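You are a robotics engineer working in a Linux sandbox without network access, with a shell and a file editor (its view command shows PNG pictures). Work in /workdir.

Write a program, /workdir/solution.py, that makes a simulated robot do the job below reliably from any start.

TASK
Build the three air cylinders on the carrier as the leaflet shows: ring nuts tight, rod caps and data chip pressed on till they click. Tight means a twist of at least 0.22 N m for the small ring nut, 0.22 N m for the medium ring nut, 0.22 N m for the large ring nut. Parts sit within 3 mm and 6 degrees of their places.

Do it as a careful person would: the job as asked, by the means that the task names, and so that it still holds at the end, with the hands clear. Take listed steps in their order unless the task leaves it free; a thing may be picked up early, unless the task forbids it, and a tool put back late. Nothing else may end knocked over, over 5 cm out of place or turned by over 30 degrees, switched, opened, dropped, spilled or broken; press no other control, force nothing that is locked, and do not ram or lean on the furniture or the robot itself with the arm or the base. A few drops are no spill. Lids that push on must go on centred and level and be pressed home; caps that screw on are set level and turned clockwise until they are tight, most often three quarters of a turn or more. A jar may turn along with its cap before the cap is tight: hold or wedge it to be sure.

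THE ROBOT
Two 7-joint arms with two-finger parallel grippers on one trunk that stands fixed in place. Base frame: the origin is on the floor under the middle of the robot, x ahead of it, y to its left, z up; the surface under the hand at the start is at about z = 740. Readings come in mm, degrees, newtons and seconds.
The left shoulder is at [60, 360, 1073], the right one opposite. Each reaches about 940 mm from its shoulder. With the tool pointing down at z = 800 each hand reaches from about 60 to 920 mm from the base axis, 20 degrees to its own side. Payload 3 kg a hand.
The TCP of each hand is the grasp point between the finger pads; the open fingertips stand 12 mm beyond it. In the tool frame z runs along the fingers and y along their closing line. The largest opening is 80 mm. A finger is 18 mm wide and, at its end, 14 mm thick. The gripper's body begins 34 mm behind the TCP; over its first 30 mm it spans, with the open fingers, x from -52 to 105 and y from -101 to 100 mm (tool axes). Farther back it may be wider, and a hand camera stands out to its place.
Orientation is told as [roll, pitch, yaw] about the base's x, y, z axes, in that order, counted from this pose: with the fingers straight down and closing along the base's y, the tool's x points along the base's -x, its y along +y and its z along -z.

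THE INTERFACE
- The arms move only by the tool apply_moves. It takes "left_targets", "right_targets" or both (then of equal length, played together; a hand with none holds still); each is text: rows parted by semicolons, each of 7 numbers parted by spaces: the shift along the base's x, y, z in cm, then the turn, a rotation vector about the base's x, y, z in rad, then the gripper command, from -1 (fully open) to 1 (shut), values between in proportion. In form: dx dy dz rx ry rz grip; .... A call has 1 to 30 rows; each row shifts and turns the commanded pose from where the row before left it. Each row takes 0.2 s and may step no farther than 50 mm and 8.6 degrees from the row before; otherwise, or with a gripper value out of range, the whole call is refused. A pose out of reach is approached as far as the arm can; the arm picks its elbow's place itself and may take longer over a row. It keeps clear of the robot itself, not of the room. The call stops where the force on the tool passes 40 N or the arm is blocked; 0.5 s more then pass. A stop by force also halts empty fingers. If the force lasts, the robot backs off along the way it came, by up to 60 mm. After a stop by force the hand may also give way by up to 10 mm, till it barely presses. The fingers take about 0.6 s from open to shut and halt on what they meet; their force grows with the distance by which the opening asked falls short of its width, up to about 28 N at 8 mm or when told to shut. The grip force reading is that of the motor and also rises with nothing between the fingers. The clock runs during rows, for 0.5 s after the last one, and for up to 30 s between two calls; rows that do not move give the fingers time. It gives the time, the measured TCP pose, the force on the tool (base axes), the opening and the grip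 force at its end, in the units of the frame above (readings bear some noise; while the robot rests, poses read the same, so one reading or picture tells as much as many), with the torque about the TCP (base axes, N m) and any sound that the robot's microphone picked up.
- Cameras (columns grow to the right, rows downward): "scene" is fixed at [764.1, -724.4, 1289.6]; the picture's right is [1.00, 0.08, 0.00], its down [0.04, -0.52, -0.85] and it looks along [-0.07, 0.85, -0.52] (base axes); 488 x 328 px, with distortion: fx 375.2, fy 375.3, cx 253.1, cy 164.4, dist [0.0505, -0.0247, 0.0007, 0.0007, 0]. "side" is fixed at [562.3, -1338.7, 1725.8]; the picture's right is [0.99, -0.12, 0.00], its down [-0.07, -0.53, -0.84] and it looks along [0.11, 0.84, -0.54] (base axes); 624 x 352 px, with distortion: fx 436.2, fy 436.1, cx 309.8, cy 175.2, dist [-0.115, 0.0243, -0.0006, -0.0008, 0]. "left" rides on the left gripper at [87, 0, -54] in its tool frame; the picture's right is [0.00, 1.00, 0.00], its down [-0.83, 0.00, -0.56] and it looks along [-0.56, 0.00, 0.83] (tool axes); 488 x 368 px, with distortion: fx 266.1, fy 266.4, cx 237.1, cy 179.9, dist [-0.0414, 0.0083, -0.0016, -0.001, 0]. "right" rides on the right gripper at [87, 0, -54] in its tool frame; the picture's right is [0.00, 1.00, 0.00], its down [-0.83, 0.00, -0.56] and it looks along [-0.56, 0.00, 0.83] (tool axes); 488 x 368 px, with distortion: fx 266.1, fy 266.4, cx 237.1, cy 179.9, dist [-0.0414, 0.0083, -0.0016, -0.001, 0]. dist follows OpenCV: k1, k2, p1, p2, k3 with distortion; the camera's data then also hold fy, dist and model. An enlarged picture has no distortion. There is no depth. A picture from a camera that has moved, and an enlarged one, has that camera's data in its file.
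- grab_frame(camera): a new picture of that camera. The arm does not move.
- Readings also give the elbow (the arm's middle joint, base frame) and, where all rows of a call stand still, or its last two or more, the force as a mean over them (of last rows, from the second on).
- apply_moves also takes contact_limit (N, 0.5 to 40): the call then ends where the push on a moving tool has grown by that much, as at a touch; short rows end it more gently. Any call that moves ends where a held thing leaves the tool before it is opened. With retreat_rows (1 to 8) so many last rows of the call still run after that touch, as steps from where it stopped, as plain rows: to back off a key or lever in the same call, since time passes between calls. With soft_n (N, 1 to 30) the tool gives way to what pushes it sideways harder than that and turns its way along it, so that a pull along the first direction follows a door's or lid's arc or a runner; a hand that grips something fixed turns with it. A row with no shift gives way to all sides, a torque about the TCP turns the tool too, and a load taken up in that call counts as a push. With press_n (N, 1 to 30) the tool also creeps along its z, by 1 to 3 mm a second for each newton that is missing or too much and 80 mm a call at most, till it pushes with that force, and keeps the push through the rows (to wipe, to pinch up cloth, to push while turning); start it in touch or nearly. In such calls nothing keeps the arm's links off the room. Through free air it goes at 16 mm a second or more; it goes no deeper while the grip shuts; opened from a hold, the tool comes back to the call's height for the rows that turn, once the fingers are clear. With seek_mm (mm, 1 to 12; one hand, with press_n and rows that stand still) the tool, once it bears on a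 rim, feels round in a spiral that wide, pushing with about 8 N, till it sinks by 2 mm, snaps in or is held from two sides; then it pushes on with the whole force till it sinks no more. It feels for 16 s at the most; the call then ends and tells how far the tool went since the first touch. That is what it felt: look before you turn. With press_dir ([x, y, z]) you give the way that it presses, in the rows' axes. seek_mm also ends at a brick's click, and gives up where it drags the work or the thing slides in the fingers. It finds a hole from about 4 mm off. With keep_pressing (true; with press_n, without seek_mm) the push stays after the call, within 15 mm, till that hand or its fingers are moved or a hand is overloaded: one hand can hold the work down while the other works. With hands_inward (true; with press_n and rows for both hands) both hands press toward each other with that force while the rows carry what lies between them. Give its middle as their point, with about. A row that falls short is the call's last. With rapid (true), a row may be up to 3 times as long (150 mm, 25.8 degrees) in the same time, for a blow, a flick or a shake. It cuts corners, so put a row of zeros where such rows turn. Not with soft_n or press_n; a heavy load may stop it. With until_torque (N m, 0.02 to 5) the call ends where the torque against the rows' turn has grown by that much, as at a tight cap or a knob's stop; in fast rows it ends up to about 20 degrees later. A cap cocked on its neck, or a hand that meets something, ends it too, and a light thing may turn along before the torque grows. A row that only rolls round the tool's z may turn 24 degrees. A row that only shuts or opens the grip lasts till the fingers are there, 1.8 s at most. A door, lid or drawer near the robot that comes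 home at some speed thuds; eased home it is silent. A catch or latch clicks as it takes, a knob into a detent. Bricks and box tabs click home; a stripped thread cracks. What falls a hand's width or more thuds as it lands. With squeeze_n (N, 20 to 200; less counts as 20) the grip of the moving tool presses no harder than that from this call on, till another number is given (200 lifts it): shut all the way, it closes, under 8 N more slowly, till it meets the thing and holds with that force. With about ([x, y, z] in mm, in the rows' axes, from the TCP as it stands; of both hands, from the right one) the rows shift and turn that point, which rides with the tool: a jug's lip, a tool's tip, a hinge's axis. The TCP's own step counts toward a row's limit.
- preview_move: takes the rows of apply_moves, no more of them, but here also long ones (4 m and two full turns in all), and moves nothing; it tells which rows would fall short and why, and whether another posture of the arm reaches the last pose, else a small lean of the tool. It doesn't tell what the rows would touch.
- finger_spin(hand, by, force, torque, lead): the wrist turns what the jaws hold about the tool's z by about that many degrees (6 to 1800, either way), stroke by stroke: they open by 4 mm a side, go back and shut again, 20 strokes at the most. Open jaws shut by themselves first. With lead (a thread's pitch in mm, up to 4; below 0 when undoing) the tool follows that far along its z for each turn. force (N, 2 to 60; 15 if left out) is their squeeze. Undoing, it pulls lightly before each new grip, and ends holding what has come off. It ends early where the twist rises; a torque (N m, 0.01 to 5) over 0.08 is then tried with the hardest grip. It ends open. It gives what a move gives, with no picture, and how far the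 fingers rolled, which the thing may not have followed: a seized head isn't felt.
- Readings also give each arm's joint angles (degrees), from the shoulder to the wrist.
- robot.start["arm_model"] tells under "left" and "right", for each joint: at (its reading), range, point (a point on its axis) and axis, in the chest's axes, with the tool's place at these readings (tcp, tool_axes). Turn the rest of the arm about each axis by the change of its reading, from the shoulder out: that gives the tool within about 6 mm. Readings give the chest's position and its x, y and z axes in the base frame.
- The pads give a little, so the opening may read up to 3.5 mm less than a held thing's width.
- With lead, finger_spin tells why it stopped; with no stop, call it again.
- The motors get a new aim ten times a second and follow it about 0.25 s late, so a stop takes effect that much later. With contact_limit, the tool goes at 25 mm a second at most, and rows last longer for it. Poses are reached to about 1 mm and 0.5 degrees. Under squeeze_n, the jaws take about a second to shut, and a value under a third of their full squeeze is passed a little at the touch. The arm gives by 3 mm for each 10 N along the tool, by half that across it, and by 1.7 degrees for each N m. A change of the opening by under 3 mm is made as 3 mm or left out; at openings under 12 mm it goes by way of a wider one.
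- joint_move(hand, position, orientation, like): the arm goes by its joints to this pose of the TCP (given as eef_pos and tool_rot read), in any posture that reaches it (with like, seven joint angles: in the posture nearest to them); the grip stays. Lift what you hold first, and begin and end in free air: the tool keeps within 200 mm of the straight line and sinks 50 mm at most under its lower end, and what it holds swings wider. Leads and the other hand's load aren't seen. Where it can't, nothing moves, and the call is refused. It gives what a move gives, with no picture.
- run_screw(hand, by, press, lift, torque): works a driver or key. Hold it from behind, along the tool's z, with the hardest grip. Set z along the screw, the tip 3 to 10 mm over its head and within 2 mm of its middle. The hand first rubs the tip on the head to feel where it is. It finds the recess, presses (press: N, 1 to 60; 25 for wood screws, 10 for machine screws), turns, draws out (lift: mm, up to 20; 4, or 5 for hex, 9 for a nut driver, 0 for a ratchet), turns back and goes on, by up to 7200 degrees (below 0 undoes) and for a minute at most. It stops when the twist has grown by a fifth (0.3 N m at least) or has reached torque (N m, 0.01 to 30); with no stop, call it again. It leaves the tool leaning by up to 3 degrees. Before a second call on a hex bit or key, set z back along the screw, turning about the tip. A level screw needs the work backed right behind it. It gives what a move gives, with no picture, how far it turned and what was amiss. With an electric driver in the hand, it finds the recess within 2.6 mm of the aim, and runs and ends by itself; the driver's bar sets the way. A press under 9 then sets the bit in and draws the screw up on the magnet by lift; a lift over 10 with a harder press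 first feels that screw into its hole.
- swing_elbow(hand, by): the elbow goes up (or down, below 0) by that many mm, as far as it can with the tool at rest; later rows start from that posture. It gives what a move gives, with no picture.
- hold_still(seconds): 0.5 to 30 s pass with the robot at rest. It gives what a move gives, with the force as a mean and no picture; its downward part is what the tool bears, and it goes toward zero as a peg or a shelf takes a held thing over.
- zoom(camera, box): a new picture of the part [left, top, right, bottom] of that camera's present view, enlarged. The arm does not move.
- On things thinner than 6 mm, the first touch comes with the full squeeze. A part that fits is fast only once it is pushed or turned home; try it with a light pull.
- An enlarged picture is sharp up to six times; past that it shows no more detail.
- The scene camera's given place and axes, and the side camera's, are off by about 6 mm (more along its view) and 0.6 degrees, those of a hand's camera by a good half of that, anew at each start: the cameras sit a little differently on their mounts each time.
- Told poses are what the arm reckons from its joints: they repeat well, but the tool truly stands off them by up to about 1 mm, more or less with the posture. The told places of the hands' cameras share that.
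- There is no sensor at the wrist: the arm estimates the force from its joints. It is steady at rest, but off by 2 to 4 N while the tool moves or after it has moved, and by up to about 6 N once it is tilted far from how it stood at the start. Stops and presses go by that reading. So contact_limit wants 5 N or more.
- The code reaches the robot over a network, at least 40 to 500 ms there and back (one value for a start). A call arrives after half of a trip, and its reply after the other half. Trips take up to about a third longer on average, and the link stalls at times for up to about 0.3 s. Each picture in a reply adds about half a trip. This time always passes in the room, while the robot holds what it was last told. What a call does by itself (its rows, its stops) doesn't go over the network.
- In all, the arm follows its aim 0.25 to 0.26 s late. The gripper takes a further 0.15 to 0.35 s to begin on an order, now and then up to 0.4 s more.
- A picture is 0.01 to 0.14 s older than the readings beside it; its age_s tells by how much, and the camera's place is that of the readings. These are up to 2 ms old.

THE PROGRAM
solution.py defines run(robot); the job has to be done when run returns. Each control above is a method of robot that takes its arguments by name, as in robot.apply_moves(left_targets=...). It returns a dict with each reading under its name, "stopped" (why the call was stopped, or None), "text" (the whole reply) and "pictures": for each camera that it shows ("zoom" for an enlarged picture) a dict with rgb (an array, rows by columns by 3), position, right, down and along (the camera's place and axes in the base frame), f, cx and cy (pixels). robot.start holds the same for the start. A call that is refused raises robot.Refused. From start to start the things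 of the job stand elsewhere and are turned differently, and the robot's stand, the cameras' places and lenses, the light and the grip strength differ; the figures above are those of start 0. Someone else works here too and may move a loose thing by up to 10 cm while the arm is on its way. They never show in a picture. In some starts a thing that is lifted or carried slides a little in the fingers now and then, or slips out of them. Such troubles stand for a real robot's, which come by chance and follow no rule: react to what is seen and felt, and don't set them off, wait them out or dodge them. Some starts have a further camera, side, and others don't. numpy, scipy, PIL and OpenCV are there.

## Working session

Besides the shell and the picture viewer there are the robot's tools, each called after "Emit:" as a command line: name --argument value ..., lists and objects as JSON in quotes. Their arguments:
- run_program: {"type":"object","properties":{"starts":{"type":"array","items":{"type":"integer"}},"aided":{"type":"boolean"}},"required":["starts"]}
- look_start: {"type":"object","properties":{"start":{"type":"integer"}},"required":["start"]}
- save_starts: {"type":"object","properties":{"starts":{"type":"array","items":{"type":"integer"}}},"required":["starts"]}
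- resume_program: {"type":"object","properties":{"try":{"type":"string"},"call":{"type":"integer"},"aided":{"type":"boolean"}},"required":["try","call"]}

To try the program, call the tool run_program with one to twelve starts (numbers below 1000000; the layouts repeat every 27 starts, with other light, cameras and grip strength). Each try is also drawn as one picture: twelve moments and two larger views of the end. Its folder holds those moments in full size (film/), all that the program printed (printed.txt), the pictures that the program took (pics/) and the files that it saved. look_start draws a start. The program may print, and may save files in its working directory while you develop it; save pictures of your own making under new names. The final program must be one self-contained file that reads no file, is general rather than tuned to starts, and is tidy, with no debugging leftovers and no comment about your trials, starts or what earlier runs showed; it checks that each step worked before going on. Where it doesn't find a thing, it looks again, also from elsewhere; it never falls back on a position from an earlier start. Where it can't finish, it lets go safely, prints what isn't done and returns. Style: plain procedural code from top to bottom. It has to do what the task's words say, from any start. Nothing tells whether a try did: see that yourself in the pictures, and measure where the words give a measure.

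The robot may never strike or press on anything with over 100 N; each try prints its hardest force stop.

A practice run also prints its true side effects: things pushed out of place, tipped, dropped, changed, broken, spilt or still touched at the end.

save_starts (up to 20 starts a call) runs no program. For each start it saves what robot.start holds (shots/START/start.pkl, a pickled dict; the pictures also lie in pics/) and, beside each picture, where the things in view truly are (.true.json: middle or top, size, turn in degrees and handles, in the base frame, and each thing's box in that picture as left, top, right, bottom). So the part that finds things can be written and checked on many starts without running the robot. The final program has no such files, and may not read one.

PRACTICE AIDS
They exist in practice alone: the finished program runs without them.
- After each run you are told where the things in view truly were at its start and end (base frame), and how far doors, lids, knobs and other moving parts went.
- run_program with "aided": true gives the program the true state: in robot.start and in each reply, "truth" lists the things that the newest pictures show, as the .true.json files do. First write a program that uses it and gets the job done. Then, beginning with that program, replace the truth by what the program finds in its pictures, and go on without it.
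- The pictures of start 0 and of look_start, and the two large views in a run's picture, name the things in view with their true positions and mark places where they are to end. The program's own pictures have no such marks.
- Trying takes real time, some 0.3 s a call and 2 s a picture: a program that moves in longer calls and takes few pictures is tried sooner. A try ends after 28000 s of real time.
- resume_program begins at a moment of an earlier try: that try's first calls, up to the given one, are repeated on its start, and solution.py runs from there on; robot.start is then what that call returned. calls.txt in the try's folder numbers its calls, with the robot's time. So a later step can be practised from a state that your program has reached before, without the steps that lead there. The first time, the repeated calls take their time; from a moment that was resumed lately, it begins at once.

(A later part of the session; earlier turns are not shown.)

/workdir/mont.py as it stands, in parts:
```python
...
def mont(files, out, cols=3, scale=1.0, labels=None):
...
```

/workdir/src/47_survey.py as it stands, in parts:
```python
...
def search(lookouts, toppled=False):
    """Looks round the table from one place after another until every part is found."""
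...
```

```bash
cd /workdir; cat > drops.py <<'EOF'
import sys,glob,re
for d in sys.argv[1:]:
  for f in sorted(glob.glob(f'runs/{d}*/log.txt')):
    print('==',f.split('/')[1])
    L=open(f).read().splitlines()
    for l in L:
        if l.startswith('DROP'): print('  '+re.sub(r'\.\d+','',l))
        elif l.startswith('!!! LOST'): print('    lost',l[9:].split('[')[0],re.search(r'\] \[(\d+)\]',l)[1])
        elif l.startswith('   T {'):
            t=eval(l[5:]); print('      T',t['name'],t['centre'],'tilt',t['tilt'])
        elif l.startswith('!!! FOUND'): print('      '+re.sub(r'(\d\d)\.\d+',r'\1',l[4:]))
        elif l.startswith(('stopped','Traceback')) or 'afresh' in l: print('   ***',l[:120])
EOF
python3 drops.py 031 | cut -c1-130
```

```text
== 031_start15
  DROP small barrel row 5 of 12 [767 243 783]
    lost small barrel  80
      T small barrel [801.0, 286.0, 783.0] tilt 0
   *** stopped: FAIL small barrel the small barrel is nowhere to be seen
  DROP large barrel row 5 of 13 [752  66 782]
    lost large barrel  230
      T large barrel [677.0, 52.0, 777.0] tilt 16
   *** stopped: FAIL large barrel the large barrel is nowhere to be seen
  DROP medium ring nut row 9 of 29 [627 338 790]
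    lost medium ring nut  390
      T large barrel [677.0, 52.0, 777.0] tilt 16
      T medium ring nut [603.0, 400.0, 748.0] tilt 0
      FOUND medium ring nut [602 400 747] [-0.  0.  1.]
  DROP medium rod cap row 8 of 15 [ 664 -121  766]
    lost medium rod cap  437
      T large barrel [677.0, 52.0, 776.0] tilt 16
      T medium rod cap [750.0, -129.0, 748.0] tilt 180
      FOUND medium rod cap [ 752 -129  748] [0. 0. 1.]
   *** the medium rod cap does not go in; taking it afresh
   *** the medium rod cap does not go in; taking it afresh
    lost medium rod cap  556
      T large barrel [677.0, 52.0, 776.0] tilt 16
      T medium rod cap [629.0, 166.0, 748.0] tilt 180
   *** stopped: FAIL medium rod cap the large barrel is nowhere to be seen
== 031_start18
  DROP data chip row 5 of 16 [653  196 802 ]
    lost data chip  59
      FOUND data chip [598 192 748] [0. 0. 1.]
  DROP large barrel row 4 of 15 [697  44 789]
    lost large barrel  145
      T large barrel [637.0, 26.0, 771.0] tilt 0
      FOUND large barrel [637  26 770] [-0. -0.  1.]
  DROP small piston row 15 of 23 [757 232 841 ]
    lost small piston  179
      T small piston [726.0, 108.0, 761.0] tilt 95
   *** stopped: FAIL small piston the small piston is nowhere to be seen
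  DROP medium piston row 9 of 24 [640 206  771 ]
    lost medium piston  289
      T small piston [726.0, 108.0, 761.0] tilt 95
      T medium piston [592.0, 230.0, 788.0] tilt 0
   *** stopped: FAIL medium piston the small piston is nowhere to be seen
    lost large ring nut  447
      T small piston [726.0, 108.0, 761.0] tilt 95
      FOUND large ring nut [ 661 -174   747] [0. 0. 1.]
  DROP large ring nut row 0 of 7 [ 636  -150  765]
    lost large ring nut  464
      T small piston [726.0, 108.0, 761.0] tilt 95
      FOUND large ring nut [ 660 -174  747] [ 0. -0.  1.]
== 031_start20
  DROP data chip row 2 of 16 [671 208 791]
    lost data chip  61
      FOUND data chip [654 211.   749 ] [0. 0. 1.]
  DROP small barrel row 0 of 10 [741 288 779]
    lost small barrel  100
      T small barrel [721.0, 329.0, 771.0] tilt 0
      FOUND small barrel [722 329 771 ] [-0. -0.  1.]
  DROP medium barrel row 7 of 19 [668 -20 825]
    lost medium barrel  138
      T medium barrel [703.0, -4.0, 768.0] tilt 74
   *** stopped: FAIL medium barrel the medium barrel is nowhere to be seen
  DROP large barrel row 4 of 22 [727 -31 827]
    lost large barrel  244
      T medium barrel [703.0, -3.0, 769.0] tilt 73
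      T large barrel [802.0, -58.0, 764.0] tilt 91
   *** stopped: FAIL large barrel the medium barrel is nowhere to be seen
  DROP small piston row 5 of 23 [662  69 775]
    lost small piston  355
      T small piston [569.0, -25.0, 749.0] tilt 95
      T medium barrel [703.0, -3.0, 769.0] tilt 73
      T large barrel [802.0, -58.0, 764.0] tilt 91
   *** stopped: FAIL small piston the medium barrel is nowhere to be seen
== 031_start23
  DROP data chip row 0 of 12 [640 146 766]
    lost data chip  62
      FOUND data chip [598  116 748] [ 0. -0.  1.]
  DROP small barrel row 0 of 10 [736 290 790]
    lost small barrel  106
      T small barrel [714.0, 330.0, 771.0] tilt 0
      FOUND small barrel [713 329 770] [-0. -0.  1.]
  DROP medium barrel row 7 of 20 [680 -20 825 ]
    lost medium barrel  141
      T medium barrel [872.0, 20.0, 761.0] tilt 91
      FOUND medium barrel [871   21 760] [-0.86 -0.51 -0.02]
   *** stopped: FAIL medium barrel neither hand can get at the medium barrel
  DROP small piston row 8 of 24 [669 114 775]
    lost small piston  183
      T small piston [631.0, 63.0, 788.0] tilt 1
      T medium barrel [872.0, 21.0, 760.0] tilt 91
      FOUND small piston [631  63 787] [-0. -0.  1.]
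  DROP large piston row 0 of 20 [638 257 767]
    lost large piston  215
      T medium barrel [872.0, 21.0, 760.0] tilt 91
      T large piston [652.0, 307.0, 788.0] tilt 0
      FOUND large piston [651 306 787] [-0. -0.  1.]
  DROP large spring row 6 of 22 [669 -34 790]
    lost large spring  266
      T medium barrel [872.0, 21.0, 760.0] tilt 91
      T large spring [627.0, -76.0, 757.0] tilt 0
      FOUND large spring [626 -75 756] [-0. -0.  1.]
    lost small guide bush  305
      T small guide bush [636.0, 423.0, 751.0] tilt 0
      T medium barrel [872.0, 21.0, 760.0] tilt 91
      FOUND small guide bush [635 422 750] [-0. -0.  1.]
    lost small ring nut  376
      T medium barrel [872.0, 21.0, 760.0] tilt 91
      T small ring nut [704.0, -152.0, 748.0] tilt 0
      FOUND small ring nut [ 704  -151  747] [-0. -0.  1.]
    lost small ring nut  396
      T medium barrel [872.0, 21.0, 760.0] tilt 91
      T small ring nut [658.0, -164.0, 748.0] tilt 0
      FOUND small ring nut [ 658  -164  747] [ 0. -0.  1.]
  DROP large ring nut row 1 of 12 [ 667 -200  767]
    lost large ring nut  449
      T medium barrel [872.0, 21.0, 760.0] tilt 91
      FOUND large ring nut [ 718 -216  747] [ 0. -0.  1.]
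  DROP large rod cap row 1 of 32 [721 471  765]
    lost large rod cap  529
      T medium barrel [872.0, 21.0, 760.0] tilt 91
      FOUND large rod cap [759 517 748] [-0. -0.  1.]
== 031_start24
  DROP data chip row 0 of 11 [661 158  770]
    lost data chip  57
      FOUND data chip [618 128 748] [0. 0. 1.]
    lost data chip  66
      FOUND data chip [620 226 748] [0. 0. 1.]
  DROP small barrel row 0 of 10 [798 288 779]
    lost small barrel  99
      T small barrel [826.0, 327.0, 771.0] tilt 0
      FOUND small barrel [826 328 771] [-0. -0.  1.]
  DROP medium piston row 8 of 19 [709 206 829]
    lost medium piston  200
      T medium piston [679.0, 236.0, 788.0] tilt 0
      FOUND medium piston [679 236 788] [-0.  0.  1.]
  DROP large spring row 0 of 21 [ 605 -109  766]
    lost large spring  284
      T large spring [569.0, -149.0, 757.0] tilt 0
      FOUND large spring [ 568 -148  756] [-0.  0.  1.]
  DROP small guide bush row 5 of 19 [680 315  808]
    lost small guide bush  320
      T small guide bush [643.0, 348.0, 751.0] tilt 0
      FOUND small guide bush [643 348 751] [-0. -0.  1.]
  DROP medium guide bush row 6 of 27 [599 337 778 ]
    lost medium guide bush  352
      T medium guide bush [623.0, 403.0, 751.0] tilt 0
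      FOUND medium guide bush [622 404 751] [-0. -0.  1.]
    lost medium guide bush  368
      T medium guide bush [609.0, 360.0, 751.0] tilt 0
      FOUND medium guide bush [609 360 751] [-0. -0.  1.]
    lost medium guide bush  383
      T medium guide bush [625.0, 262.0, 751.0] tilt 0
      FOUND medium guide bush [626 263 751] [-0. -0.  1.]
  DROP large guide bush row 4 of 29 [739 376 802]
    lost large guide bush  416
      T large guide bush [769.0, 404.0, 751.0] tilt 0
      FOUND large guide bush [768 404 751] [-0.  0.  1.]
   *** the large ring nut sits askew in the fingers; taking it afresh
    lost large ring nut  565
      FOUND large ring nut [655  58 748] [ 0. -0.  1.]
  DROP small rod cap row 15 of 27 [711 177 849]
    lost small rod cap  606
      T small rod cap [685.0, 117.0, 749.0] tilt 90
      FOUND small rod cap [684 116 749] [-0.99 -0.16  0.  ]
    lost small rod cap  715
      T small rod cap [630.0, 112.0, 748.0] tilt 180
      FOUND small rod cap [630 112 748] [ 0. -0.  1.]
   *** the small rod cap does not go in; taking it afresh
   *** the small rod cap does not go in; taking it afresh
   *** the small rod cap does not go in; taking it afresh
   *** the small rod cap does not go in; taking it afresh
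   *** the small rod cap does not go in; taking it afresh
   *** stopped: FAIL small rod cap the small rod cap could not be fitted
  DROP medium rod cap row 1 of 9 [712 -67 765]
    lost medium rod cap  938
      T small rod cap [581.0, 268.0, 748.0] tilt 180
      T medium rod cap [751.0, -104.0, 748.0] tilt 0
      FOUND medium rod cap [ 750 -104  748] [-0.  0.  1.]
== 031_start25
  DROP small piston row 10 of 23 [686 177  791]
    lost small piston  150
      T small piston [646.0, 138.0, 788.0] tilt 1
      FOUND small piston [645 137.   788] [-0. -0.  1.]
    lost small piston  165
      T small piston [603.0, 161.0, 752.0] tilt 90
      FOUND small piston [602 160  749] [-0.81 -0.58 -0.09]
  DROP medium piston row 6 of 19 [686 226  798]
    lost medium piston  216
      T medium piston [650.0, 258.0, 788.0] tilt 0
      FOUND medium piston [650 257 788] [-0.  0.  1.]
    lost medium spring  295
      T medium spring [631.0, -78.0, 757.0] tilt 0
      FOUND medium spring [631 -78 756] [-0. -0.  1.]
  DROP large spring row 6 of 20 [684   1 813]
    lost large spring  331
      T large spring [682.0, -22.0, 752.0] tilt 90
      FOUND large spring [682 -22 752] [-0.82 -0.57 -0.  ]
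    lost large spring  353
      T large spring [689.0, -60.0, 757.0] tilt 180
      FOUND large spring [689 -59 756] [ 0. -0.  1.]
  DROP small guide bush row 9 of 21 [717 307 845]
    lost small guide bush  387
      T small guide bush [696.0, 334.0, 751.0] tilt 0
      T large spring [765.0, 69.0, 791.0] tilt 180
      FOUND small guide bush [696 333 751] [-0. -0.  1.]
  DROP medium guide bush row 15 of 26 [710 199 862]
    lost medium guide bush  421
      T medium guide bush [685.0, 223.0, 751.0] tilt 0
      T large spring [765.0, 69.0, 791.0] tilt 180
      FOUND medium guide bush [685 223 751] [-0. -0.  1.]
  DROP small ring nut row 5 of 15 [735 -99 766]
    lost small ring nut  477
      T large spring [765.0, 69.0, 791.0] tilt 180
      T small ring nut [799.0, -128.0, 748.0] tilt 0
      FOUND small ring nut [ 799  -127  748] [ 0. -0.  1.]
  DROP small rod cap row 2 of 30 [586 -95 767]
    lost small rod cap  628
      T large spring [765.0, 69.0, 791.0] tilt 180
      T small rod cap [572.0, -201.0, 749.0] tilt 90
      FOUND small rod cap [ 572 -201  749] [-0.84  0.54  0.  ]
    lost small rod cap  652
      T large spring [765.0, 69.0, 791.0] tilt 180
      T small rod cap [566.0, -212.0, 748.0] tilt 0
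      FOUND small rod cap [ 566 -212  748] [-0. -0.  1.]
    lost small rod cap  670
      T large spring [765.0, 69.0, 791.0] tilt 180
      T small rod cap [658.0, 102.0, 749.0] tilt 90
      FOUND small rod cap [658 101 749] [-0.38 -0.92 -0.  ]
    lost small rod cap  693
      T large spring [765.0, 69.0, 791.0] tilt 180
      T small rod cap [628.0, 124.0, 748.0] tilt 0
      FOUND small rod cap [628 123 748] [-0. -0.  1.]
== 031_start26
  DROP small barrel row 3 of 11 [775 250 791]
    lost small barrel  80
      T small barrel [849.0, 294.0, 757.0] tilt 91
      FOUND small barrel [848 295 757] [ 0.97  0.23 -0.02]
   *** stopped: FAIL small barrel there is no room to set the small barrel down
  DROP medium barrel row 9 of 22 [704  86 786]
    lost medium barrel  108
      T small barrel [850.0, 294.0, 757.0] tilt 91
      T medium barrel [675.0, 55.0, 776.0] tilt 18
   *** stopped: FAIL medium barrel the medium barrel is nowhere to be seen
   *** stopped: FAIL large barrel no free way for the left hand
== 031_start3
  DROP data chip row 4 of 13 [688 192 777]
    lost data chip  64
      FOUND data chip [631 175 748] [ 0. -0.  1.]
    lost data chip  73
      FOUND data chip [578  96 748] [ 0. -0.  1.]
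  DROP small barrel row 9 of 18 [798 552 766]
    lost small barrel  109
      T small barrel [831.0, 497.0, 771.0] tilt 0
      FOUND small barrel [831 498 770] [-0. -0.  1.]
  DROP medium barrel row 2 of 21 [776 -40 823]
    lost medium barrel  147
      T medium barrel [803.0, -49.0, 771.0] tilt 0
      FOUND medium barrel [802 -49 770] [ 0. -0.  1.]
  DROP large barrel row 4 of 11 [764  66 783]
    lost large barrel  198
      T large barrel [746.0, -62.0, 764.0] tilt 91
      FOUND large barrel [746 -61 764] [ 0.04 -1.   -0.02]
  DROP medium piston row 2 of 18 [643  265 766]
    lost medium piston  269
      T medium piston [634.0, 304.0, 788.0] tilt 0
      FOUND medium piston [634 305 787] [ 0. -0.  1.]
    lost medium piston  285
      T medium piston [666.0, 298.0, 751.0] tilt 97
      FOUND medium piston [863 252 751] [ 0.99  0.12 -0.11]
    lost medium piston  296
      T medium piston [666.0, 298.0, 751.0] tilt 97
      FOUND medium piston [667 298 751] [ 0.34  0.93 -0.11]
  DROP large piston row 0 of 7 [752 374 765]
    lost large piston  338
      T medium piston [666.0, 298.0, 751.0] tilt 97
      T large piston [727.0, 377.0, 788.0] tilt 0
      FOUND large piston [727 377 787] [-0. -0.  1.]
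  DROP large spring row 7 of 19 [702  20 846]
    lost large spring  476
      T large spring [694.0, -26.0, 752.0] tilt 90
      FOUND large spring [694 -25 751] [ 0.55 -0.84 -0.  ]
    lost large spring  500
      T large spring [634.0, -12.0, 757.0] tilt 0
      FOUND large spring [634 -11 756] [-0. -0.  1.]
  DROP small guide bush row 8 of 20 [700 288 845]
    lost small guide bush  533
      T small guide bush [653.0, 314.0, 753.0] tilt 116
      FOUND small guide bush [652 314 753 ] [-0.88  0.2  -0.44]
    lost small guide bush  562
      T small guide bush [626.0, 319.0, 751.0] tilt 0
      FOUND small guide bush [626 319 750] [-0.  0.  1.]
  DROP small ring nut row 0 of 10 [747 -97 765]
    lost small ring nut  651
      T small ring nut [795.0, -116.0, 748.0] tilt 0
      FOUND small ring nut [ 794 -117  747] [0. 0. 1.]
   *** stopped: FAIL medium ring nut neither hand can get at the medium ring nut
  DROP large ring nut row 4 of 12 [ 654 -132  765]
    lost large ring nut  730
      FOUND large ring nut [ 670 -183  747] [0. 0. 1.]
```

```bash
cd /workdir && ls runs/031_start15/pics | head -5; ls runs/031_start15/pics | wc -l; sed -n 78,100p runs/031_start15/calls.txt | cut -c1-100; cat mont.py; grep -n "FAIL medium ring nut" -B6 runs/031_start3/log.txt | cut -c1-300;  grep -n "FAIL small barrel" -B4 runs/031_start26/log.txt | cut -c1-300
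```

```text
000_left.json
000_left.png
000_right.json
000_right.png
000_scene.json
744
78 102.6 s apply_moves
79 102.7 s zoom
80 105.5 s apply_moves
81 105.6 s grab_frame
82 107.3 s apply_moves
83 110.3 s apply_moves
84 110.4 s zoom
85 111.6 s apply_moves
86 111.7 s grab_frame
87 119.8 s zoom
88 123.2 s zoom
89 127.1 s zoom
90 130.7 s zoom
91 134.3 s zoom
92 139.9 s apply_moves
93 140.0 s grab_frame
94 149.0 s zoom
95 152.5 s zoom
96 156.2 s zoom
97 159.8 s zoom
98 167.0 s apply_moves
99 167.1 s grab_frame
100 174.7 s zoom
import sys, cv2, numpy as np
def mont(files, out, cols=3, scale=1.0, labels=None):
    ims=[cv2.imread(f) if isinstance(f,str) else f for f in files]
    ims=[cv2.resize(i,None,fx=scale,fy=scale,interpolation=cv2.INTER_AREA if scale<1 else cv2.INTER_CUBIC) for i in ims]
    h=max(i.shape[0] for i in ims); w=max(i.shape[1] for i in ims)
    rows=(len(ims)+cols-1)//cols
    M=np.zeros((rows*h,cols*w,3),np.uint8)
    for k,i in enumerate(ims):
        r,c=divmod(k,cols); M[r*h:r*h+i.shape[0],c*w:c*w+i.shape[1]]=i
        t=labels[k] if labels else (files[k][-28:] if isinstance(files[k],str) else str(k))
        cv2.putText(M,t,(c*w+3,r*h+12),cv2.FONT_HERSHEY_SIMPLEX,0.4,(0,255,255),1)
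    cv2.imwrite(out,M)
if __name__=='__main__':
    mont(sys.argv[4:],sys.argv[1],int(sys.argv[2]),float(sys.argv[3]))
814-LETGO left tilt 0 wound 6 bend 50 [714] t=1661.5 [766.2 241.7 848.5  -4.   -0. ] F=[-2.6, -0.1, -1.4] M=[-0.13, -0.04, -0.11] j=[11, 45, -2, 85, 2, 50, 4] w=52.2 gf=0.1 
815-   fit 583 small ring nut sup=0.93 pos=[766.06 242.07 804.93] d=[-0.44  0.45  0.01] tilt=[ 0. -0.] yaw=0.2
816-   fit 584 small ring nut sup=0.92 pos=[766.09 242.07 804.92] d=[-0.41  0.45  0.  ] tilt=[ 0. -0.] yaw=0.2
817-== state small_ring_nut at call 716
818-   fit 585 medium ring nut sup=0.57 pos=[967.25  51.61 764.12] d=[ 0.16 -0.09 -0.  ] tilt=[ 7.03 56.86] yaw=82.6
819-!! LOOKED ROUND [967.1   51.7  764.12]
820:stopped: FAIL medium ring nut neither hand can get at the medium ring nut
44-   fit 24 small barrel sup=0.86 pos=[818.84 287.32 757.66] d=[-0.1   0.13  0.  ] tilt=[55.74 13.21] yaw=-166.7
45-   fit 25 small barrel sup=0.79 pos=[819.47 286.88 757.66] d=[ 0.45  0.32 -0.  ] tilt=[55.74 13.23] yaw=-166.6
46-   fit 26 small barrel (held) sup=0.97 pos=[819.33 287.07 772.68] d=[-0.23  0.09  0.25] tilt=[55.75 13.07] yaw=-167.8
47-PICKED left small barrel room 3 [-42.52  -0.46  -7.05] [97] t=133.3 [ 861.3   296.7   774.7  -166.46  -12.1 ] F=[1.1, -1.5, -1.0] M=[0.05, 0.07, -0.07] j=[-6, 67, 17, 61, -27, 44, -148] w=32.3 gf=25.6 
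48:stopped: FAIL small barrel there is no room to set the small barrel down
```

```bash
cd /workdir && grep -n "medium ring nut sup=0.[789]" runs/031_start3/log.txt | cut -c1-170 | head; grep -n "medium piston sup=0.[789]" runs/031_start3/log.txt | cut -c1-170 | head -12; for s in 15 18 20 26; do echo $s; grep -n "^   fit" runs/031_start$s/log.txt | sed -n '1,400p' | awk '{split($0,a,"sup="); if (a[2]+0>0.5 && a[2]+0<0.7) print}' | grep -v held | cut -c1-150 | head -8; done
```

```text
415:   fit 318 medium ring nut sup=0.75 pos=[962.22  52.5  764.12] d=[ 2.27 -1.15  0.  ] tilt=[ 9.38 56.52] yaw=-99.4
427:   fit 330 medium ring nut sup=0.82 pos=[967.1   51.7  764.12] d=[ 2.14 -1.45  0.  ] tilt=[ 9.37 56.52] yaw=-99.4
200:   fit 123 medium piston sup=0.91 pos=[647.46 358.63 739.92] d=[-0.35 -0.76  0.  ] tilt=[ 0. -0.] yaw=-155.8
201:   fit 124 medium piston sup=0.92 pos=[647.52 358.86 739.92] d=[ 0.06 -0.1   0.  ] tilt=[0. 0.] yaw=-155.8
210:   fit 127 medium piston sup=0.94 pos=[634.66 305.18 739.92] d=[-0.34  0.18  0.  ] tilt=[ 0. -0.] yaw=-168.1
224:   fit 139 medium piston sup=0.90 pos=[634.24 304.39 739.92] d=[-0.42 -0.79  0.  ] tilt=[ 0. -0.] yaw=-168.1
225:   fit 140 medium piston sup=0.90 pos=[634.65 304.69 739.92] d=[ 0.36 -0.18  0.  ] tilt=[ 0. -0.] yaw=-168.1
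457:   fit 360 medium piston sup=0.84 pos=[650.79 253.55 756.79] d=[ 1.45 -0.16  0.  ] tilt=[19.76 53.38] yaw=-110.3
470:   fit 371 medium piston sup=0.81 pos=[650.43 253.29 756.79] d=[-0.36 -0.26 -0.  ] tilt=[19.67 53.41] yaw=-110.2
501:   fit 392 medium piston sup=0.81 pos=[650.4  253.53 756.79] d=[-0.03  0.24 -0.  ] tilt=[19.66 53.41] yaw=-110.2
511:   fit 398 medium piston sup=0.82 pos=[650.33 253.84 756.79] d=[-0.06  0.3  -0.  ] tilt=[19.66 53.41] yaw=-110.2
521:   fit 404 medium piston sup=0.90 pos=[619.82 255.98 739.92] d=[-0.31  0.26  0.  ] tilt=[-0. -0.] yaw=69.4
522:   fit 405 medium piston sup=0.88 pos=[620.1  256.6  739.92] d=[ 0.08 -0.45  0.  ] tilt=[ 0. -0.] yaw=69.4
530:   fit 408 medium piston sup=0.85 pos=[766.74 159.78 762.03] d=[ 0.18 -0.78  0.11] tilt=[ 0. -0.] yaw=0.2
15
32:   fit 15 small barrel sup=0.53 pos=[851.15 -73.12 757.16] d=[-0.75 -0.11 -0.  ] tilt=[37.23 43.54] yaw=-130.5
49:   fit 32 small rod cap sup=0.57 pos=[858.11 297.71 739.58] d=[-0.89  1.21 -0.  ] tilt=[ 0. -0.] yaw=-170.1
50:   fit 33 small rod cap sup=0.51 pos=[864.15 298.85 748.54] d=[-0.23  0.88 -0.  ] tilt=[-56.49  -9.55] yaw=10.0
63:   fit 46 small barrel sup=0.68 pos=[855.53 -24.54 739.58] d=[1.53 0.46 0.  ] tilt=[0. 0.] yaw=135.4
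116:   fit 99 small rod cap sup=0.63 pos=[848.66 258.97 748.54] d=[-0.8   1.04 -0.  ] tilt=[-42.59  38.33] yaw=-42.0
199:   fit 182 small spring sup=0.52 pos=[795.14 293.98 748.63] d=[-0.59  0.21 -0.  ] tilt=[ 55.57 -13.95] yaw=-14.1
204:   fit 187 small rod cap sup=0.55 pos=[842.49 273.   748.54] d=[-0.18  0.17 -0.  ] tilt=[-37.29 -43.5 ] yaw=-130.6
215:   fit 198 small rod cap sup=0.56 pos=[842.8  272.79 748.54] d=[ 0.13 -0.04  0.  ] tilt=[-37.26 -43.53] yaw=-130.6
18
57:   fit 31 medium barrel sup=0.68 pos=[605.47 119.87 739.94] d=[-0.1   0.01 -0.  ] tilt=[-0. -0.] yaw=-101.9
72:   fit 40 large barrel sup=0.67 pos=[583.26   6.81 739.94] d=[-0.15 -0.19 -0.  ] tilt=[-0. -0.] yaw=-147.9
82:   fit 44 large barrel sup=0.68 pos=[637.64  26.31 739.94] d=[-0.86  0.31  0.  ] tilt=[-0.  0.] yaw=171.1
86:   fit 48 large spring sup=0.52 pos=[608.56  15.85 751.99] d=[ 1.2  -0.64  0.  ] tilt=[37.32 43.48] yaw=-130.6
122:   fit 70 small piston sup=0.53 pos=[807.15 138.21 753.02] d=[ 0.69  0.1  -0.  ] tilt=[  3.84 -56.96] yaw=93.9
124:   fit 72 medium piston sup=0.58 pos=[802.9  145.46 756.82] d=[1.65 0.07 0.  ] tilt=[  5.14 -56.68] yaw=95.2
128:   fit 76 medium spring sup=0.58 pos=[803.05  64.98 749.99] d=[ 1.92 -0.44  0.  ] tilt=[-0.01 57.3 ] yaw=-90.0
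143:   fit 91 medium ring nut sup=0.58 pos=[803.42 146.23 739.94] d=[0.92 0.23 0.  ] tilt=[0. 0.] yaw=159.5
20
78:   fit 47 medium barrel sup=0.69 pos=[791.1  -43.71 740.7 ] d=[ 0.37 -0.18 -0.  ] tilt=[0. 0.] yaw=-166.6
92:   fit 55 medium barrel sup=0.51 pos=[692.34 -33.2  761.78] d=[0.01 0.62 0.  ] tilt=[28.16 49.89] yaw=-119.4
134:   fit 97 medium spring sup=0.62 pos=[ 767.68 -135.74  750.75] d=[ 1.13 -1.22  0.  ] tilt=[ 54.53 -17.57] yaw=-17.5
293:   fit 256 medium rod cap sup=0.54 pos=[695.22 -96.3  757.7 ] d=[-1.28  0.7  -0.  ] tilt=[-0.  0.] yaw=21.3
298:   fit 261 small piston sup=0.52 pos=[842.1  281.06 753.78] d=[-0.22  1.23 -0.  ] tilt=[ 16.45 -54.67] yaw=106.7
320:   fit 283 medium spring sup=0.56 pos=[692.44 409.55 740.7 ] d=[ 0.44 -1.45  0.  ] tilt=[ 0. -0.] yaw=141.8
321:   fit 284 medium spring sup=0.63 pos=[709.92 402.67 750.75] d=[0.54 0.29 0.  ] tilt=[-56.44   9.87] yaw=170.3
338:   fit 301 medium spring sup=0.53 pos=[734.94 586.81 750.75] d=[-0.13  0.77  0.  ] tilt=[20.31 53.58] yaw=-110.8
26
176:   fit 146 medium spring sup=0.54 pos=[ 782.16 -107.31  750.13] d=[ 0.53 -0.57  0.  ] tilt=[ 25.84 -51.14] yaw=116.6
214:   fit 184 medium rod cap sup=0.57 pos=[ 763.83 -130.29  740.08] d=[ 0.33  1.71 -0.  ] tilt=[0. 0.] yaw=155.8
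263:   fit 233 medium ring nut sup=0.66 pos=[685.95 368.06 764.28] d=[ 1.33 -0.02  0.  ] tilt=[40.02 41.  ] yaw=-134.3
266:   fit 236 medium rod cap sup=0.54 pos=[691.03 385.25 750.04] d=[0.27 0.01 0.  ] tilt=[-39.43 -41.57] yaw=-133.6
300:   fit 270 medium rod cap sup=0.53 pos=[796.24 479.87 750.04] d=[-0.41 -0.43 -0.  ] tilt=[-52.07  23.9 ] yaw=-24.7
312:   fit 282 medium spring sup=0.63 pos=[828.32 274.06 750.13] d=[ 1.08 -0.78  0.  ] tilt=[-12.69  55.87] yaw=103.5
335:   fit 305 medium rod cap sup=0.52 pos=[779.14 488.97 757.08] d=[ 1.64 -2.03  0.  ] tilt=[ 0. -0.] yaw=38.6
345:   fit 315 medium spring sup=0.67 pos=[ 773.56 -131.63  740.08] d=[2.06 0.87 0.  ] tilt=[0. 0.] yaw=-165.0
```

```bash
cd /workdir && grep -n "FOUND medium piston" -B3 runs/031_start3/log.txt | cut -c1-150 | sed -n 5,9p; grep -n "medium piston sup=0.[789].*pos=\[8" runs/031_start3/log.txt | cut -c1-150; ls runs/031_start15/pics | sed -n '28,60p' | grep png | tr '\n' ' '; python3 - <<'EOF'
import glob,re
from mont import mont
def pic(run,call):
    # picture number of a call
    n=0
    for l in open(f'runs/{run}/calls.txt'):
        w=l.split()
        if not w[0].isdigit(): continue
        if w[-1] in('zoom','grab_frame'): n+=1
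        if int(w[0])==call: break
    return glob.glob(f'runs/{run}/pics/{n:03d}_*.png')
for run,c in (('031_start15',86),('031_start15',87)): print(pic(run,c))
EOF
```

```text
--
255-   fit 164 medium rod cap sup=0.00 pos=[847.46 242.6  749.88] d=[0. 0. 0.] tilt=[-33.43  46.53] yaw=125.7
256-   fit 165 medium rod cap sup=0.00 pos=[842.5  249.5  756.92] d=[0. 0. 0.] tilt=[-0. -0.] yaw=5.7
257-!! LOOKED ROUND [664.78 212.33 790.98]
258:!!! FOUND medium piston [863.59 252.85 751.28] [ 0.99  0.12 -0.11]
021_zoom.png 024_zoom.png 025_zoom.png 026_right.png 029_left.png 030_right.png 031_zoom.png 032_zoom.png 034_zoom.png 035_zoom.png 036_zoom.png 037_zoom.png 038_zoom.png 039_zoom.png 040_zoom.png 041_zoom.png 042_zoom.png ['runs/031_start15/pics/053_zoom.png']
['runs/031_start15/pics/054_zoom.png']
```

```bash
cd /workdir && ls runs/031_start15/pics | grep png | sed -n '4,12p;52,62p' | tr '\n' ' '; grep -n "medium piston" runs/031_start3/log.txt | sed -n 8,22p | cut -c1-150
```

```text
000_side.png 001_left.png 005_zoom.png 006_zoom.png 008_zoom.png 011_zoom.png 015_zoom.png 016_zoom.png 017_zoom.png 089_zoom.png 092_zoom.png 095_zoom.png 097_scene.png 100_zoom.png 103_left.png 104_zoom.png 106_zoom.png 107_zoom.png 109_zoom.png 110_zoom.png 205:the medium piston was let fall; looking for it
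206:!!! LOST medium piston [643.2  265.89 766.84] [269] t=541.5 [642.2 265.9 855.1  -0.1   0. ] F=[0.1, 0.7, -0.9] M=[0.0, 0.12, -0.03] j=[15, 25, -6,
208:   T {'name': 'medium piston', 'centre': [634.0, 304.0, 788.0], 'size': [31.0, 31.0, 96.0], 'yaw': -76.0, 'tilt': 0, 'foot_top_z': [740.0, 836.0]}
210:   fit 127 medium piston sup=0.94 pos=[634.66 305.18 739.92] d=[-0.34  0.18  0.  ] tilt=[ 0. -0.] yaw=-168.1
211:   fit 128 medium piston sup=0.33 pos=[599.91 299.91 756.79] d=[-0.46  1.85 -0.  ] tilt=[56.16  9.25] yaw=-170.6
223:!!! FOUND medium piston [634.66 305.18 787.92] [ 0. -0.  1.]
224:   fit 139 medium piston sup=0.90 pos=[634.24 304.39 739.92] d=[-0.42 -0.79  0.  ] tilt=[ 0. -0.] yaw=-168.1
225:   fit 140 medium piston sup=0.90 pos=[634.65 304.69 739.92] d=[ 0.36 -0.18  0.  ] tilt=[ 0. -0.] yaw=-168.1
226:   fit 141 medium piston (held) sup=0.92 pos=[633.55 304.74 755.07] d=[-0.2  -0.05  0.36] tilt=[-0.09  0.11] yaw=-168.1
227:PICKED left medium piston room 29 [-0.88 -0.13 88.23] [284] t=576.6 [632.7 305.1 843.3  -5.3  -0. ] F=[0.0, 0.2, -2.0] M=[-0.11, 0.11, -0.16] j=[1
229:the medium piston slipped out of the fingers; looking for it
230:!!! LOST medium piston [664.78 212.33 790.98] [285] t=579.9 [663.6 212.5 879.2  -1.9   0.2] F=[-0.7, 0.0, -1.6] M=[-0.09, -0.03, -0.11] j=[21, 27,
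232:   T {'name': 'medium piston', 'centre': [666.0, 298.0, 751.0], 'size': [31.0, 31.0, 96.0], 'yaw': -11.0, 'tilt': 97, 'foot_top_z': [724.0, 779.0]
233:   fit 142 medium piston sup=0.16 pos=[651.78 315.46 739.92] d=[ 0.78 -0.04  0.  ] tilt=[-0.  0.] yaw=-149.0
234:   fit 143 medium piston sup=0.67 pos=[648.11 246.11 756.79] d=[-0.93 -0.28 -0.  ] tilt=[19.52 53.46] yaw=-110.1
```

```bash
cd /workdir && python3 - <<'EOF'
import glob,os
from mont import mont
def after(run,k,skip=0):
    fs=sorted(glob.glob(f'runs/{run}/pics/*.png'),key=lambda f:int(os.path.basename(f).split('_')[0]))
    sc=[i for i,f in enumerate(fs) if 'scene' in f and not os.path.basename(f).startswith('000')]
    return [f for f in fs[sc[k]:] if f.endswith(('left.png','right.png'))][skip]
L=[after('031_start15',0),after('031_start15',2),after('031_start18',2),after('031_start20',2),after('031_start26',2),after('031_start3',5)]
print(L); mont(L,'tmp/m.png',3,1.0)
EOF
```

```text
['runs/031_start15/pics/103_left.png', 'runs/031_start15/pics/277_left.png', 'runs/031_start18/pics/218_left.png', 'runs/031_start20/pics/176_right.png', 'runs/031_start26/pics/136_left.png', 'runs/031_start3/pics/319_left.png']
```

View /workdir/tmp/m.png

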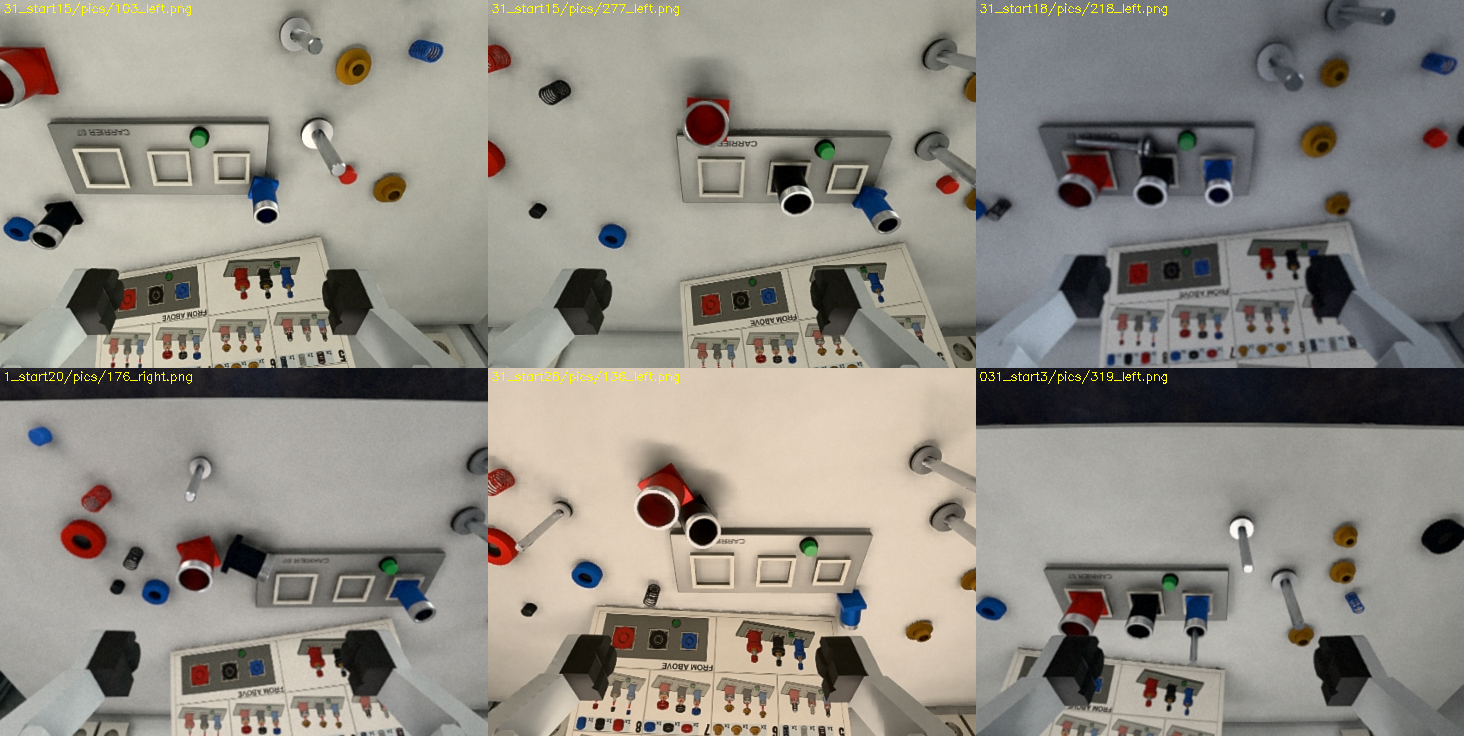

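```bash
cd /workdir && n=$(grep -n "FOUND medium rod cap" runs/031_start15/log.txt | head -1 | cut -d: -f1); sed -n "$((n-22)),$((n+8))p" runs/031_start15/log.txt | grep "medium rod cap" | cut -c1-130; n=$(grep -n "FOUND small rod cap .630" runs/031_start24/log.txt | head -1 | cut -d: -f1); sed -n "$((n-22)),$((n+8))p" runs/031_start24/log.txt | grep "small rod cap" | cut -c1-130
```

```text
   fit 1483 medium rod cap sup=1.00 pos=[ 838.   -221.42  739.58] d=[-0.35  0.34 -0.  ] tilt=[ 0. -0.] yaw=164.4
   fit 1484 medium rod cap sup=0.98 pos=[ 838.41 -221.16  739.58] d=[0.44 0.08 0.  ] tilt=[-0. -0.] yaw=164.4
   fit 1485 medium rod cap (held) sup=0.98 pos=[ 838.36 -220.96  754.84] d=[-0.05 -0.01  0.06] tilt=[-0.1  -0.01] yaw=164.4
PICKED right medium rod cap room 24 [ 3.36  0.02 16.93] [435] t=1255.0 [ 838.1  -221.    772.1    10.08   12.1 ] F=[0.0, -0.5, -2.
DROP medium rod cap row 8 of 15 [ 664.16 -121.67  766.34]
the medium rod cap was let fall; looking for it
!!! LOST medium rod cap [ 664.16 -121.67  766.34] [437] t=1258.8 [ 470.1  499.4 1019.4   -0.3    0.1] F=[0.7, -4.1, 0.0] M=[0.38, 
   T {'name': 'medium rod cap', 'centre': [750.0, -129.0, 748.0], 'size': [20.0, 20.0, 17.0], 'yaw': -55.0, 'tilt': 180, 'foot_top
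   fit 1492 medium rod cap sup=1.00 pos=[ 752.86 -129.45  739.58] d=[1.86 0.55 0.  ] tilt=[0. 0.] yaw=177.9
   fit 1493 medium rod cap sup=0.88 pos=[ 758.25 -129.61  749.54] d=[1.75 0.7  0.  ] tilt=[-57.27   1.74] yaw=178.3
   fit 1494 medium rod cap sup=0.75 pos=[ 751.04 -129.39  756.58] d=[ 0.04  0.61 -0.  ] tilt=[ 0. -0.] yaw=-2.1
!!! FOUND medium rod cap [ 752.86 -129.45  748.08] [0. 0. 1.]
   fit 1495 medium rod cap sup=0.72 pos=[ 751.97 -128.28  739.58] d=[-0.89  1.17  0.  ] tilt=[0. 0.] yaw=177.9
   fit 1496 medium rod cap sup=0.79 pos=[ 752.46 -128.39  739.58] d=[0.43 0.1  0.  ] tilt=[0. 0.] yaw=177.9
   fit 1497 medium rod cap (held) sup=0.83 pos=[ 752.03 -128.68  754.9 ] d=[-0.33 -0.09  0.22] tilt=[0.81 0.27] yaw=177.9
PICKED right medium rod cap room 30 [ 1.48  0.01 17.59] [453] t=1282.7 [ 753.3 -128.2  772.5   18.5    0.4] F=[0.9, -0.9, -1.7] M=
   fit 1498 medium rod cap (held) sup=0.83 pos=[691.62 -75.2  754.78] d=[-0.15 -0.15  0.1 ] tilt=[0.48 0.33] yaw=-156.4
SET right medium rod cap [691.92 -74.67 739.58]
   fit 1499 medium rod cap sup=0.82 pos=[690.97 -76.56 739.58] d=[-0.95 -1.89  0.  ] tilt=[ 0. -0.] yaw=-155.9
   fit 439 small rod cap sup=0.00 pos=[875.88 216.28 749.12] d=[-1.6 -0.8  0. ] tilt=[-53.8  19.7] yaw=159.9
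   fit 440 small rod cap sup=0.00 pos=[867.9  219.2  757.16] d=[-1.6 -0.8  0. ] tilt=[-0.  0.] yaw=-20.1
   fit 441 small rod cap sup=0.19 pos=[686.69 119.63 740.16] d=[0.19 0.63 0.  ] tilt=[ 0. -0.] yaw=-124.9
   fit 442 small rod cap sup=0.91 pos=[693.22 117.43 749.12] d=[-0.15 -0.05 -0.  ] tilt=[-56.55  -9.22] yaw=-170.7
   fit 443 small rod cap sup=0.36 pos=[685.34 115.46 757.16] d=[1.84 0.96 0.  ] tilt=[-0.  0.] yaw=55.1
!!! FOUND small rod cap [684.83 116.07 749.12] [-0.99 -0.16  0.  ]
   fit 444 small rod cap sup=0.83 pos=[693.34 119.68 749.12] d=[ 0.12  2.25 -0.  ] tilt=[-56.63  -8.69] yaw=-171.3
   fit 445 small rod cap sup=1.00 pos=[692.66 119.76 749.12] d=[-0.68  0.09  0.  ] tilt=[-56.65  -8.58] yaw=-171.4
   fit 446 small rod cap sup=0.61 pos=[693.61 118.61 749.12] d=[0.72 0.34 0.  ] tilt=[-56.68  -8.35] yaw=8.1
   fit 447 small rod cap (held) sup=1.00 pos=[692.39 118.99 764.37] d=[-0.72 -0.02  0.75] tilt=[-56.68  -8.35] yaw=8.6
PICKED left small rod cap room 4 [-7.82  0.33  3.63] [708] t=1278.7 [684.7 117.5 768.    8.6   0. ] F=[-0.7, 1.7, -0.9] M=[-0.19, 
   fit 448 small rod cap (held) sup=1.00 pos=[628.19 119.25 763.65] d=[-0.01  0.01  0.08] tilt=[ 8.68 36.35] yaw=77.2
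!!! LOST small rod cap [628.51 119.55 749.35] [715] t=1294.2 [ 628.5   121.9   787.6  -102.95  -50.  ] F=[-2.8, 3.0, 1.9] M=[-0.38
   T {'name': 'small rod cap', 'centre': [630.0, 112.0, 748.0], 'size': [18.0, 18.0, 17.0], 'yaw': 20.0, 'tilt': 180, 'foot_top_z'
   fit 449 small rod cap sup=1.00 pos=[630.95 112.72 740.16] d=[0.95 0.22 0.  ] tilt=[ 0. -0.] yaw=177.5
   fit 450 small rod cap sup=0.66 pos=[638.06 112.29 749.12] d=[1.06 0.16 0.  ] tilt=[-57.19   3.56] yaw=2.9
   fit 451 small rod cap sup=0.82 pos=[629.73 112.76 757.16] d=[1.23 0.26 0.  ] tilt=[0. 0.] yaw=-2.5
!!! FOUND small rod cap [630.95 112.72 748.66] [ 0. -0.  1.]
SET left small rod cap [630.95 112.72 740.16]
   fit 452 small rod cap sup=0.85 pos=[631.48 112.31 740.16] d=[ 0.53 -0.41  0.  ] tilt=[ 0. -0.] yaw=177.5
   fit 453 small rod cap sup=0.78 pos=[632.21 111.66 740.16] d=[ 0.94 -0.17  0.  ] tilt=[ 0. -0.] yaw=177.5
   fit 454 small rod cap (held) sup=0.81 pos=[631.93 112.46 754.78] d=[ 0.12 -0.   -0.08] tilt=[ 0.51 -0.22] yaw=177.5
PICKED left small rod cap room 26 [-1.5   0.26 17.02] [730] t=1318.6 [630.5 112.8 771.8 -23.6  -0.2] F=[-0.8, 1.8, 0.1] M=[-0.14, 
   fit 455 small rod cap (held) sup=0.85 pos=[764.46 243.94 868.57] d=[-1.    0.01 -1.62] tilt=[0.81 0.11] yaw=-159.0
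LINED small rod cap [ -1.24   0.38 122.61] [-0.5   0.27 18.63] [733] t=1325.0 [764.3 243.7 881.4  -0.1   0.2] F=[-1.0, 2.6, -0.4] 
```

```bash
cd /workdir && python3 - <<'EOF'
from mont import mont
import cv2
L=[f'runs/031_start15/fits/{n}.jpg' for n in (1483,1492,1494,1495)]+[f'runs/031_start24/fits/{n}.jpg' for n in (442,445,449,452)]
def crop(f):
    i=cv2.imread(f); 
    import numpy as np
    g=(i[...,1].astype(int)-i[...,0]>100)&(i[...,1].astype(int)-i[...,2]>100); g[:40]=0
    y,x=np.nonzero(g); cy,cx=int((y.min()+y.max())/2),int((x.min()+x.max())/2); h=int(max(y.max()-y.min(),x.max()-x.min())*.65)
    return cv2.resize(i[max(cy-h,0):cy+h,max(cx-h,0):cx+h],(340,340),interpolation=cv2.INTER_CUBIC)
mont([crop(f) for f in L],'tmp/m.png',4,1.0,[f[-8:] for f in L])
print(cv2.imread(L[0]).shape)
EOF
```

```text
(372, 488, 3)
```

View /workdir/tmp/m.png

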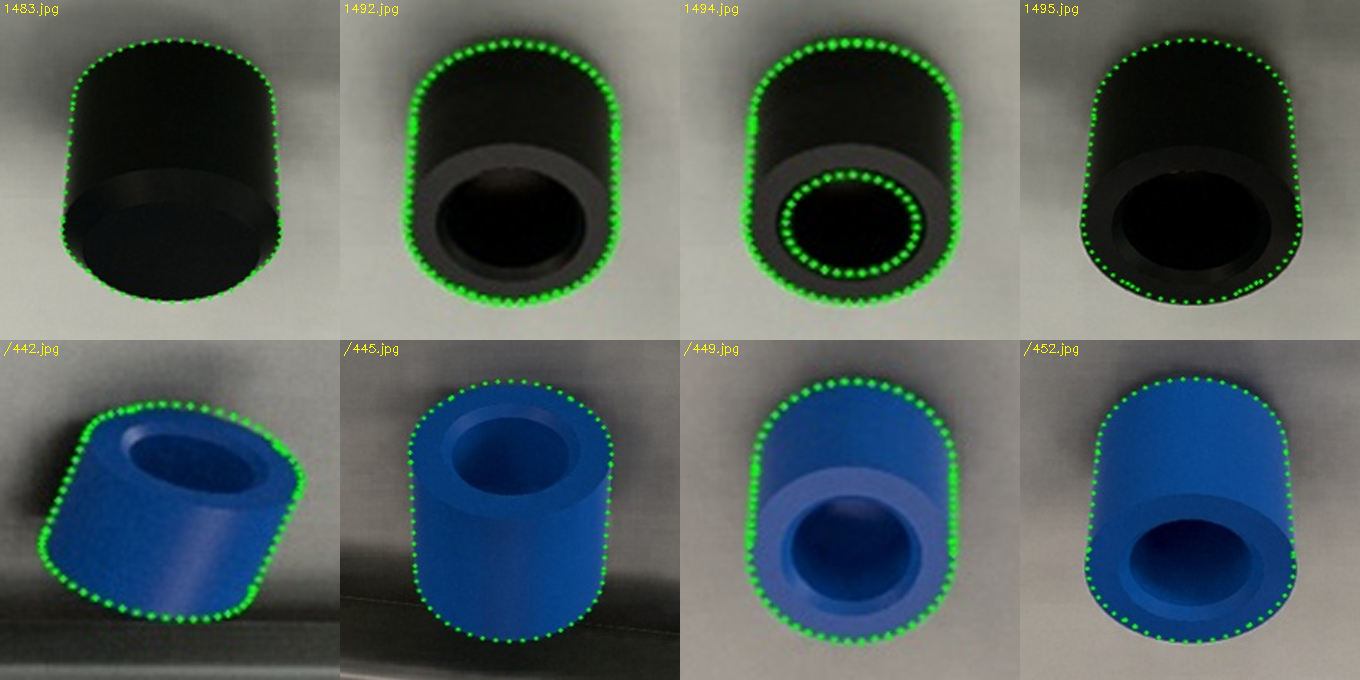

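```bash
cd /workdir && cat runs/031_start15/pics/104_zoom.json; echo; ls runs/031_start15 | head -40; df -h /workdir | tail -1; nproc
```

```text
{"position": [579.5, 243.8, 1063.3], "right": [0.0028, 1.0, -0.0006], "down": [0.824, -0.0019, 0.5666], "along": [0.5666, -0.0021, -0.824], "f": 1126.9, "cx": 1034.7, "cy": 16.4, "age_s": 0.025}
calls.txt
film
film.png
fits
log.txt
pics
printed.txt
solution.py
state_data_chip.pkl
state_fail185.pkl
state_fail328.pkl
state_fail657.pkl
state_lost230.pkl
state_lost390.pkl
state_lost437.pkl
state_lost556.pkl
state_lost80.pkl
state_medium_barrel.pkl
state_medium_guide_bush.pkl
state_medium_piston.pkl
state_medium_ring_nut.pkl
state_medium_spring.pkl
state_survey.pkl
/dev/vda        252G   11G   71G  13% /
2
```

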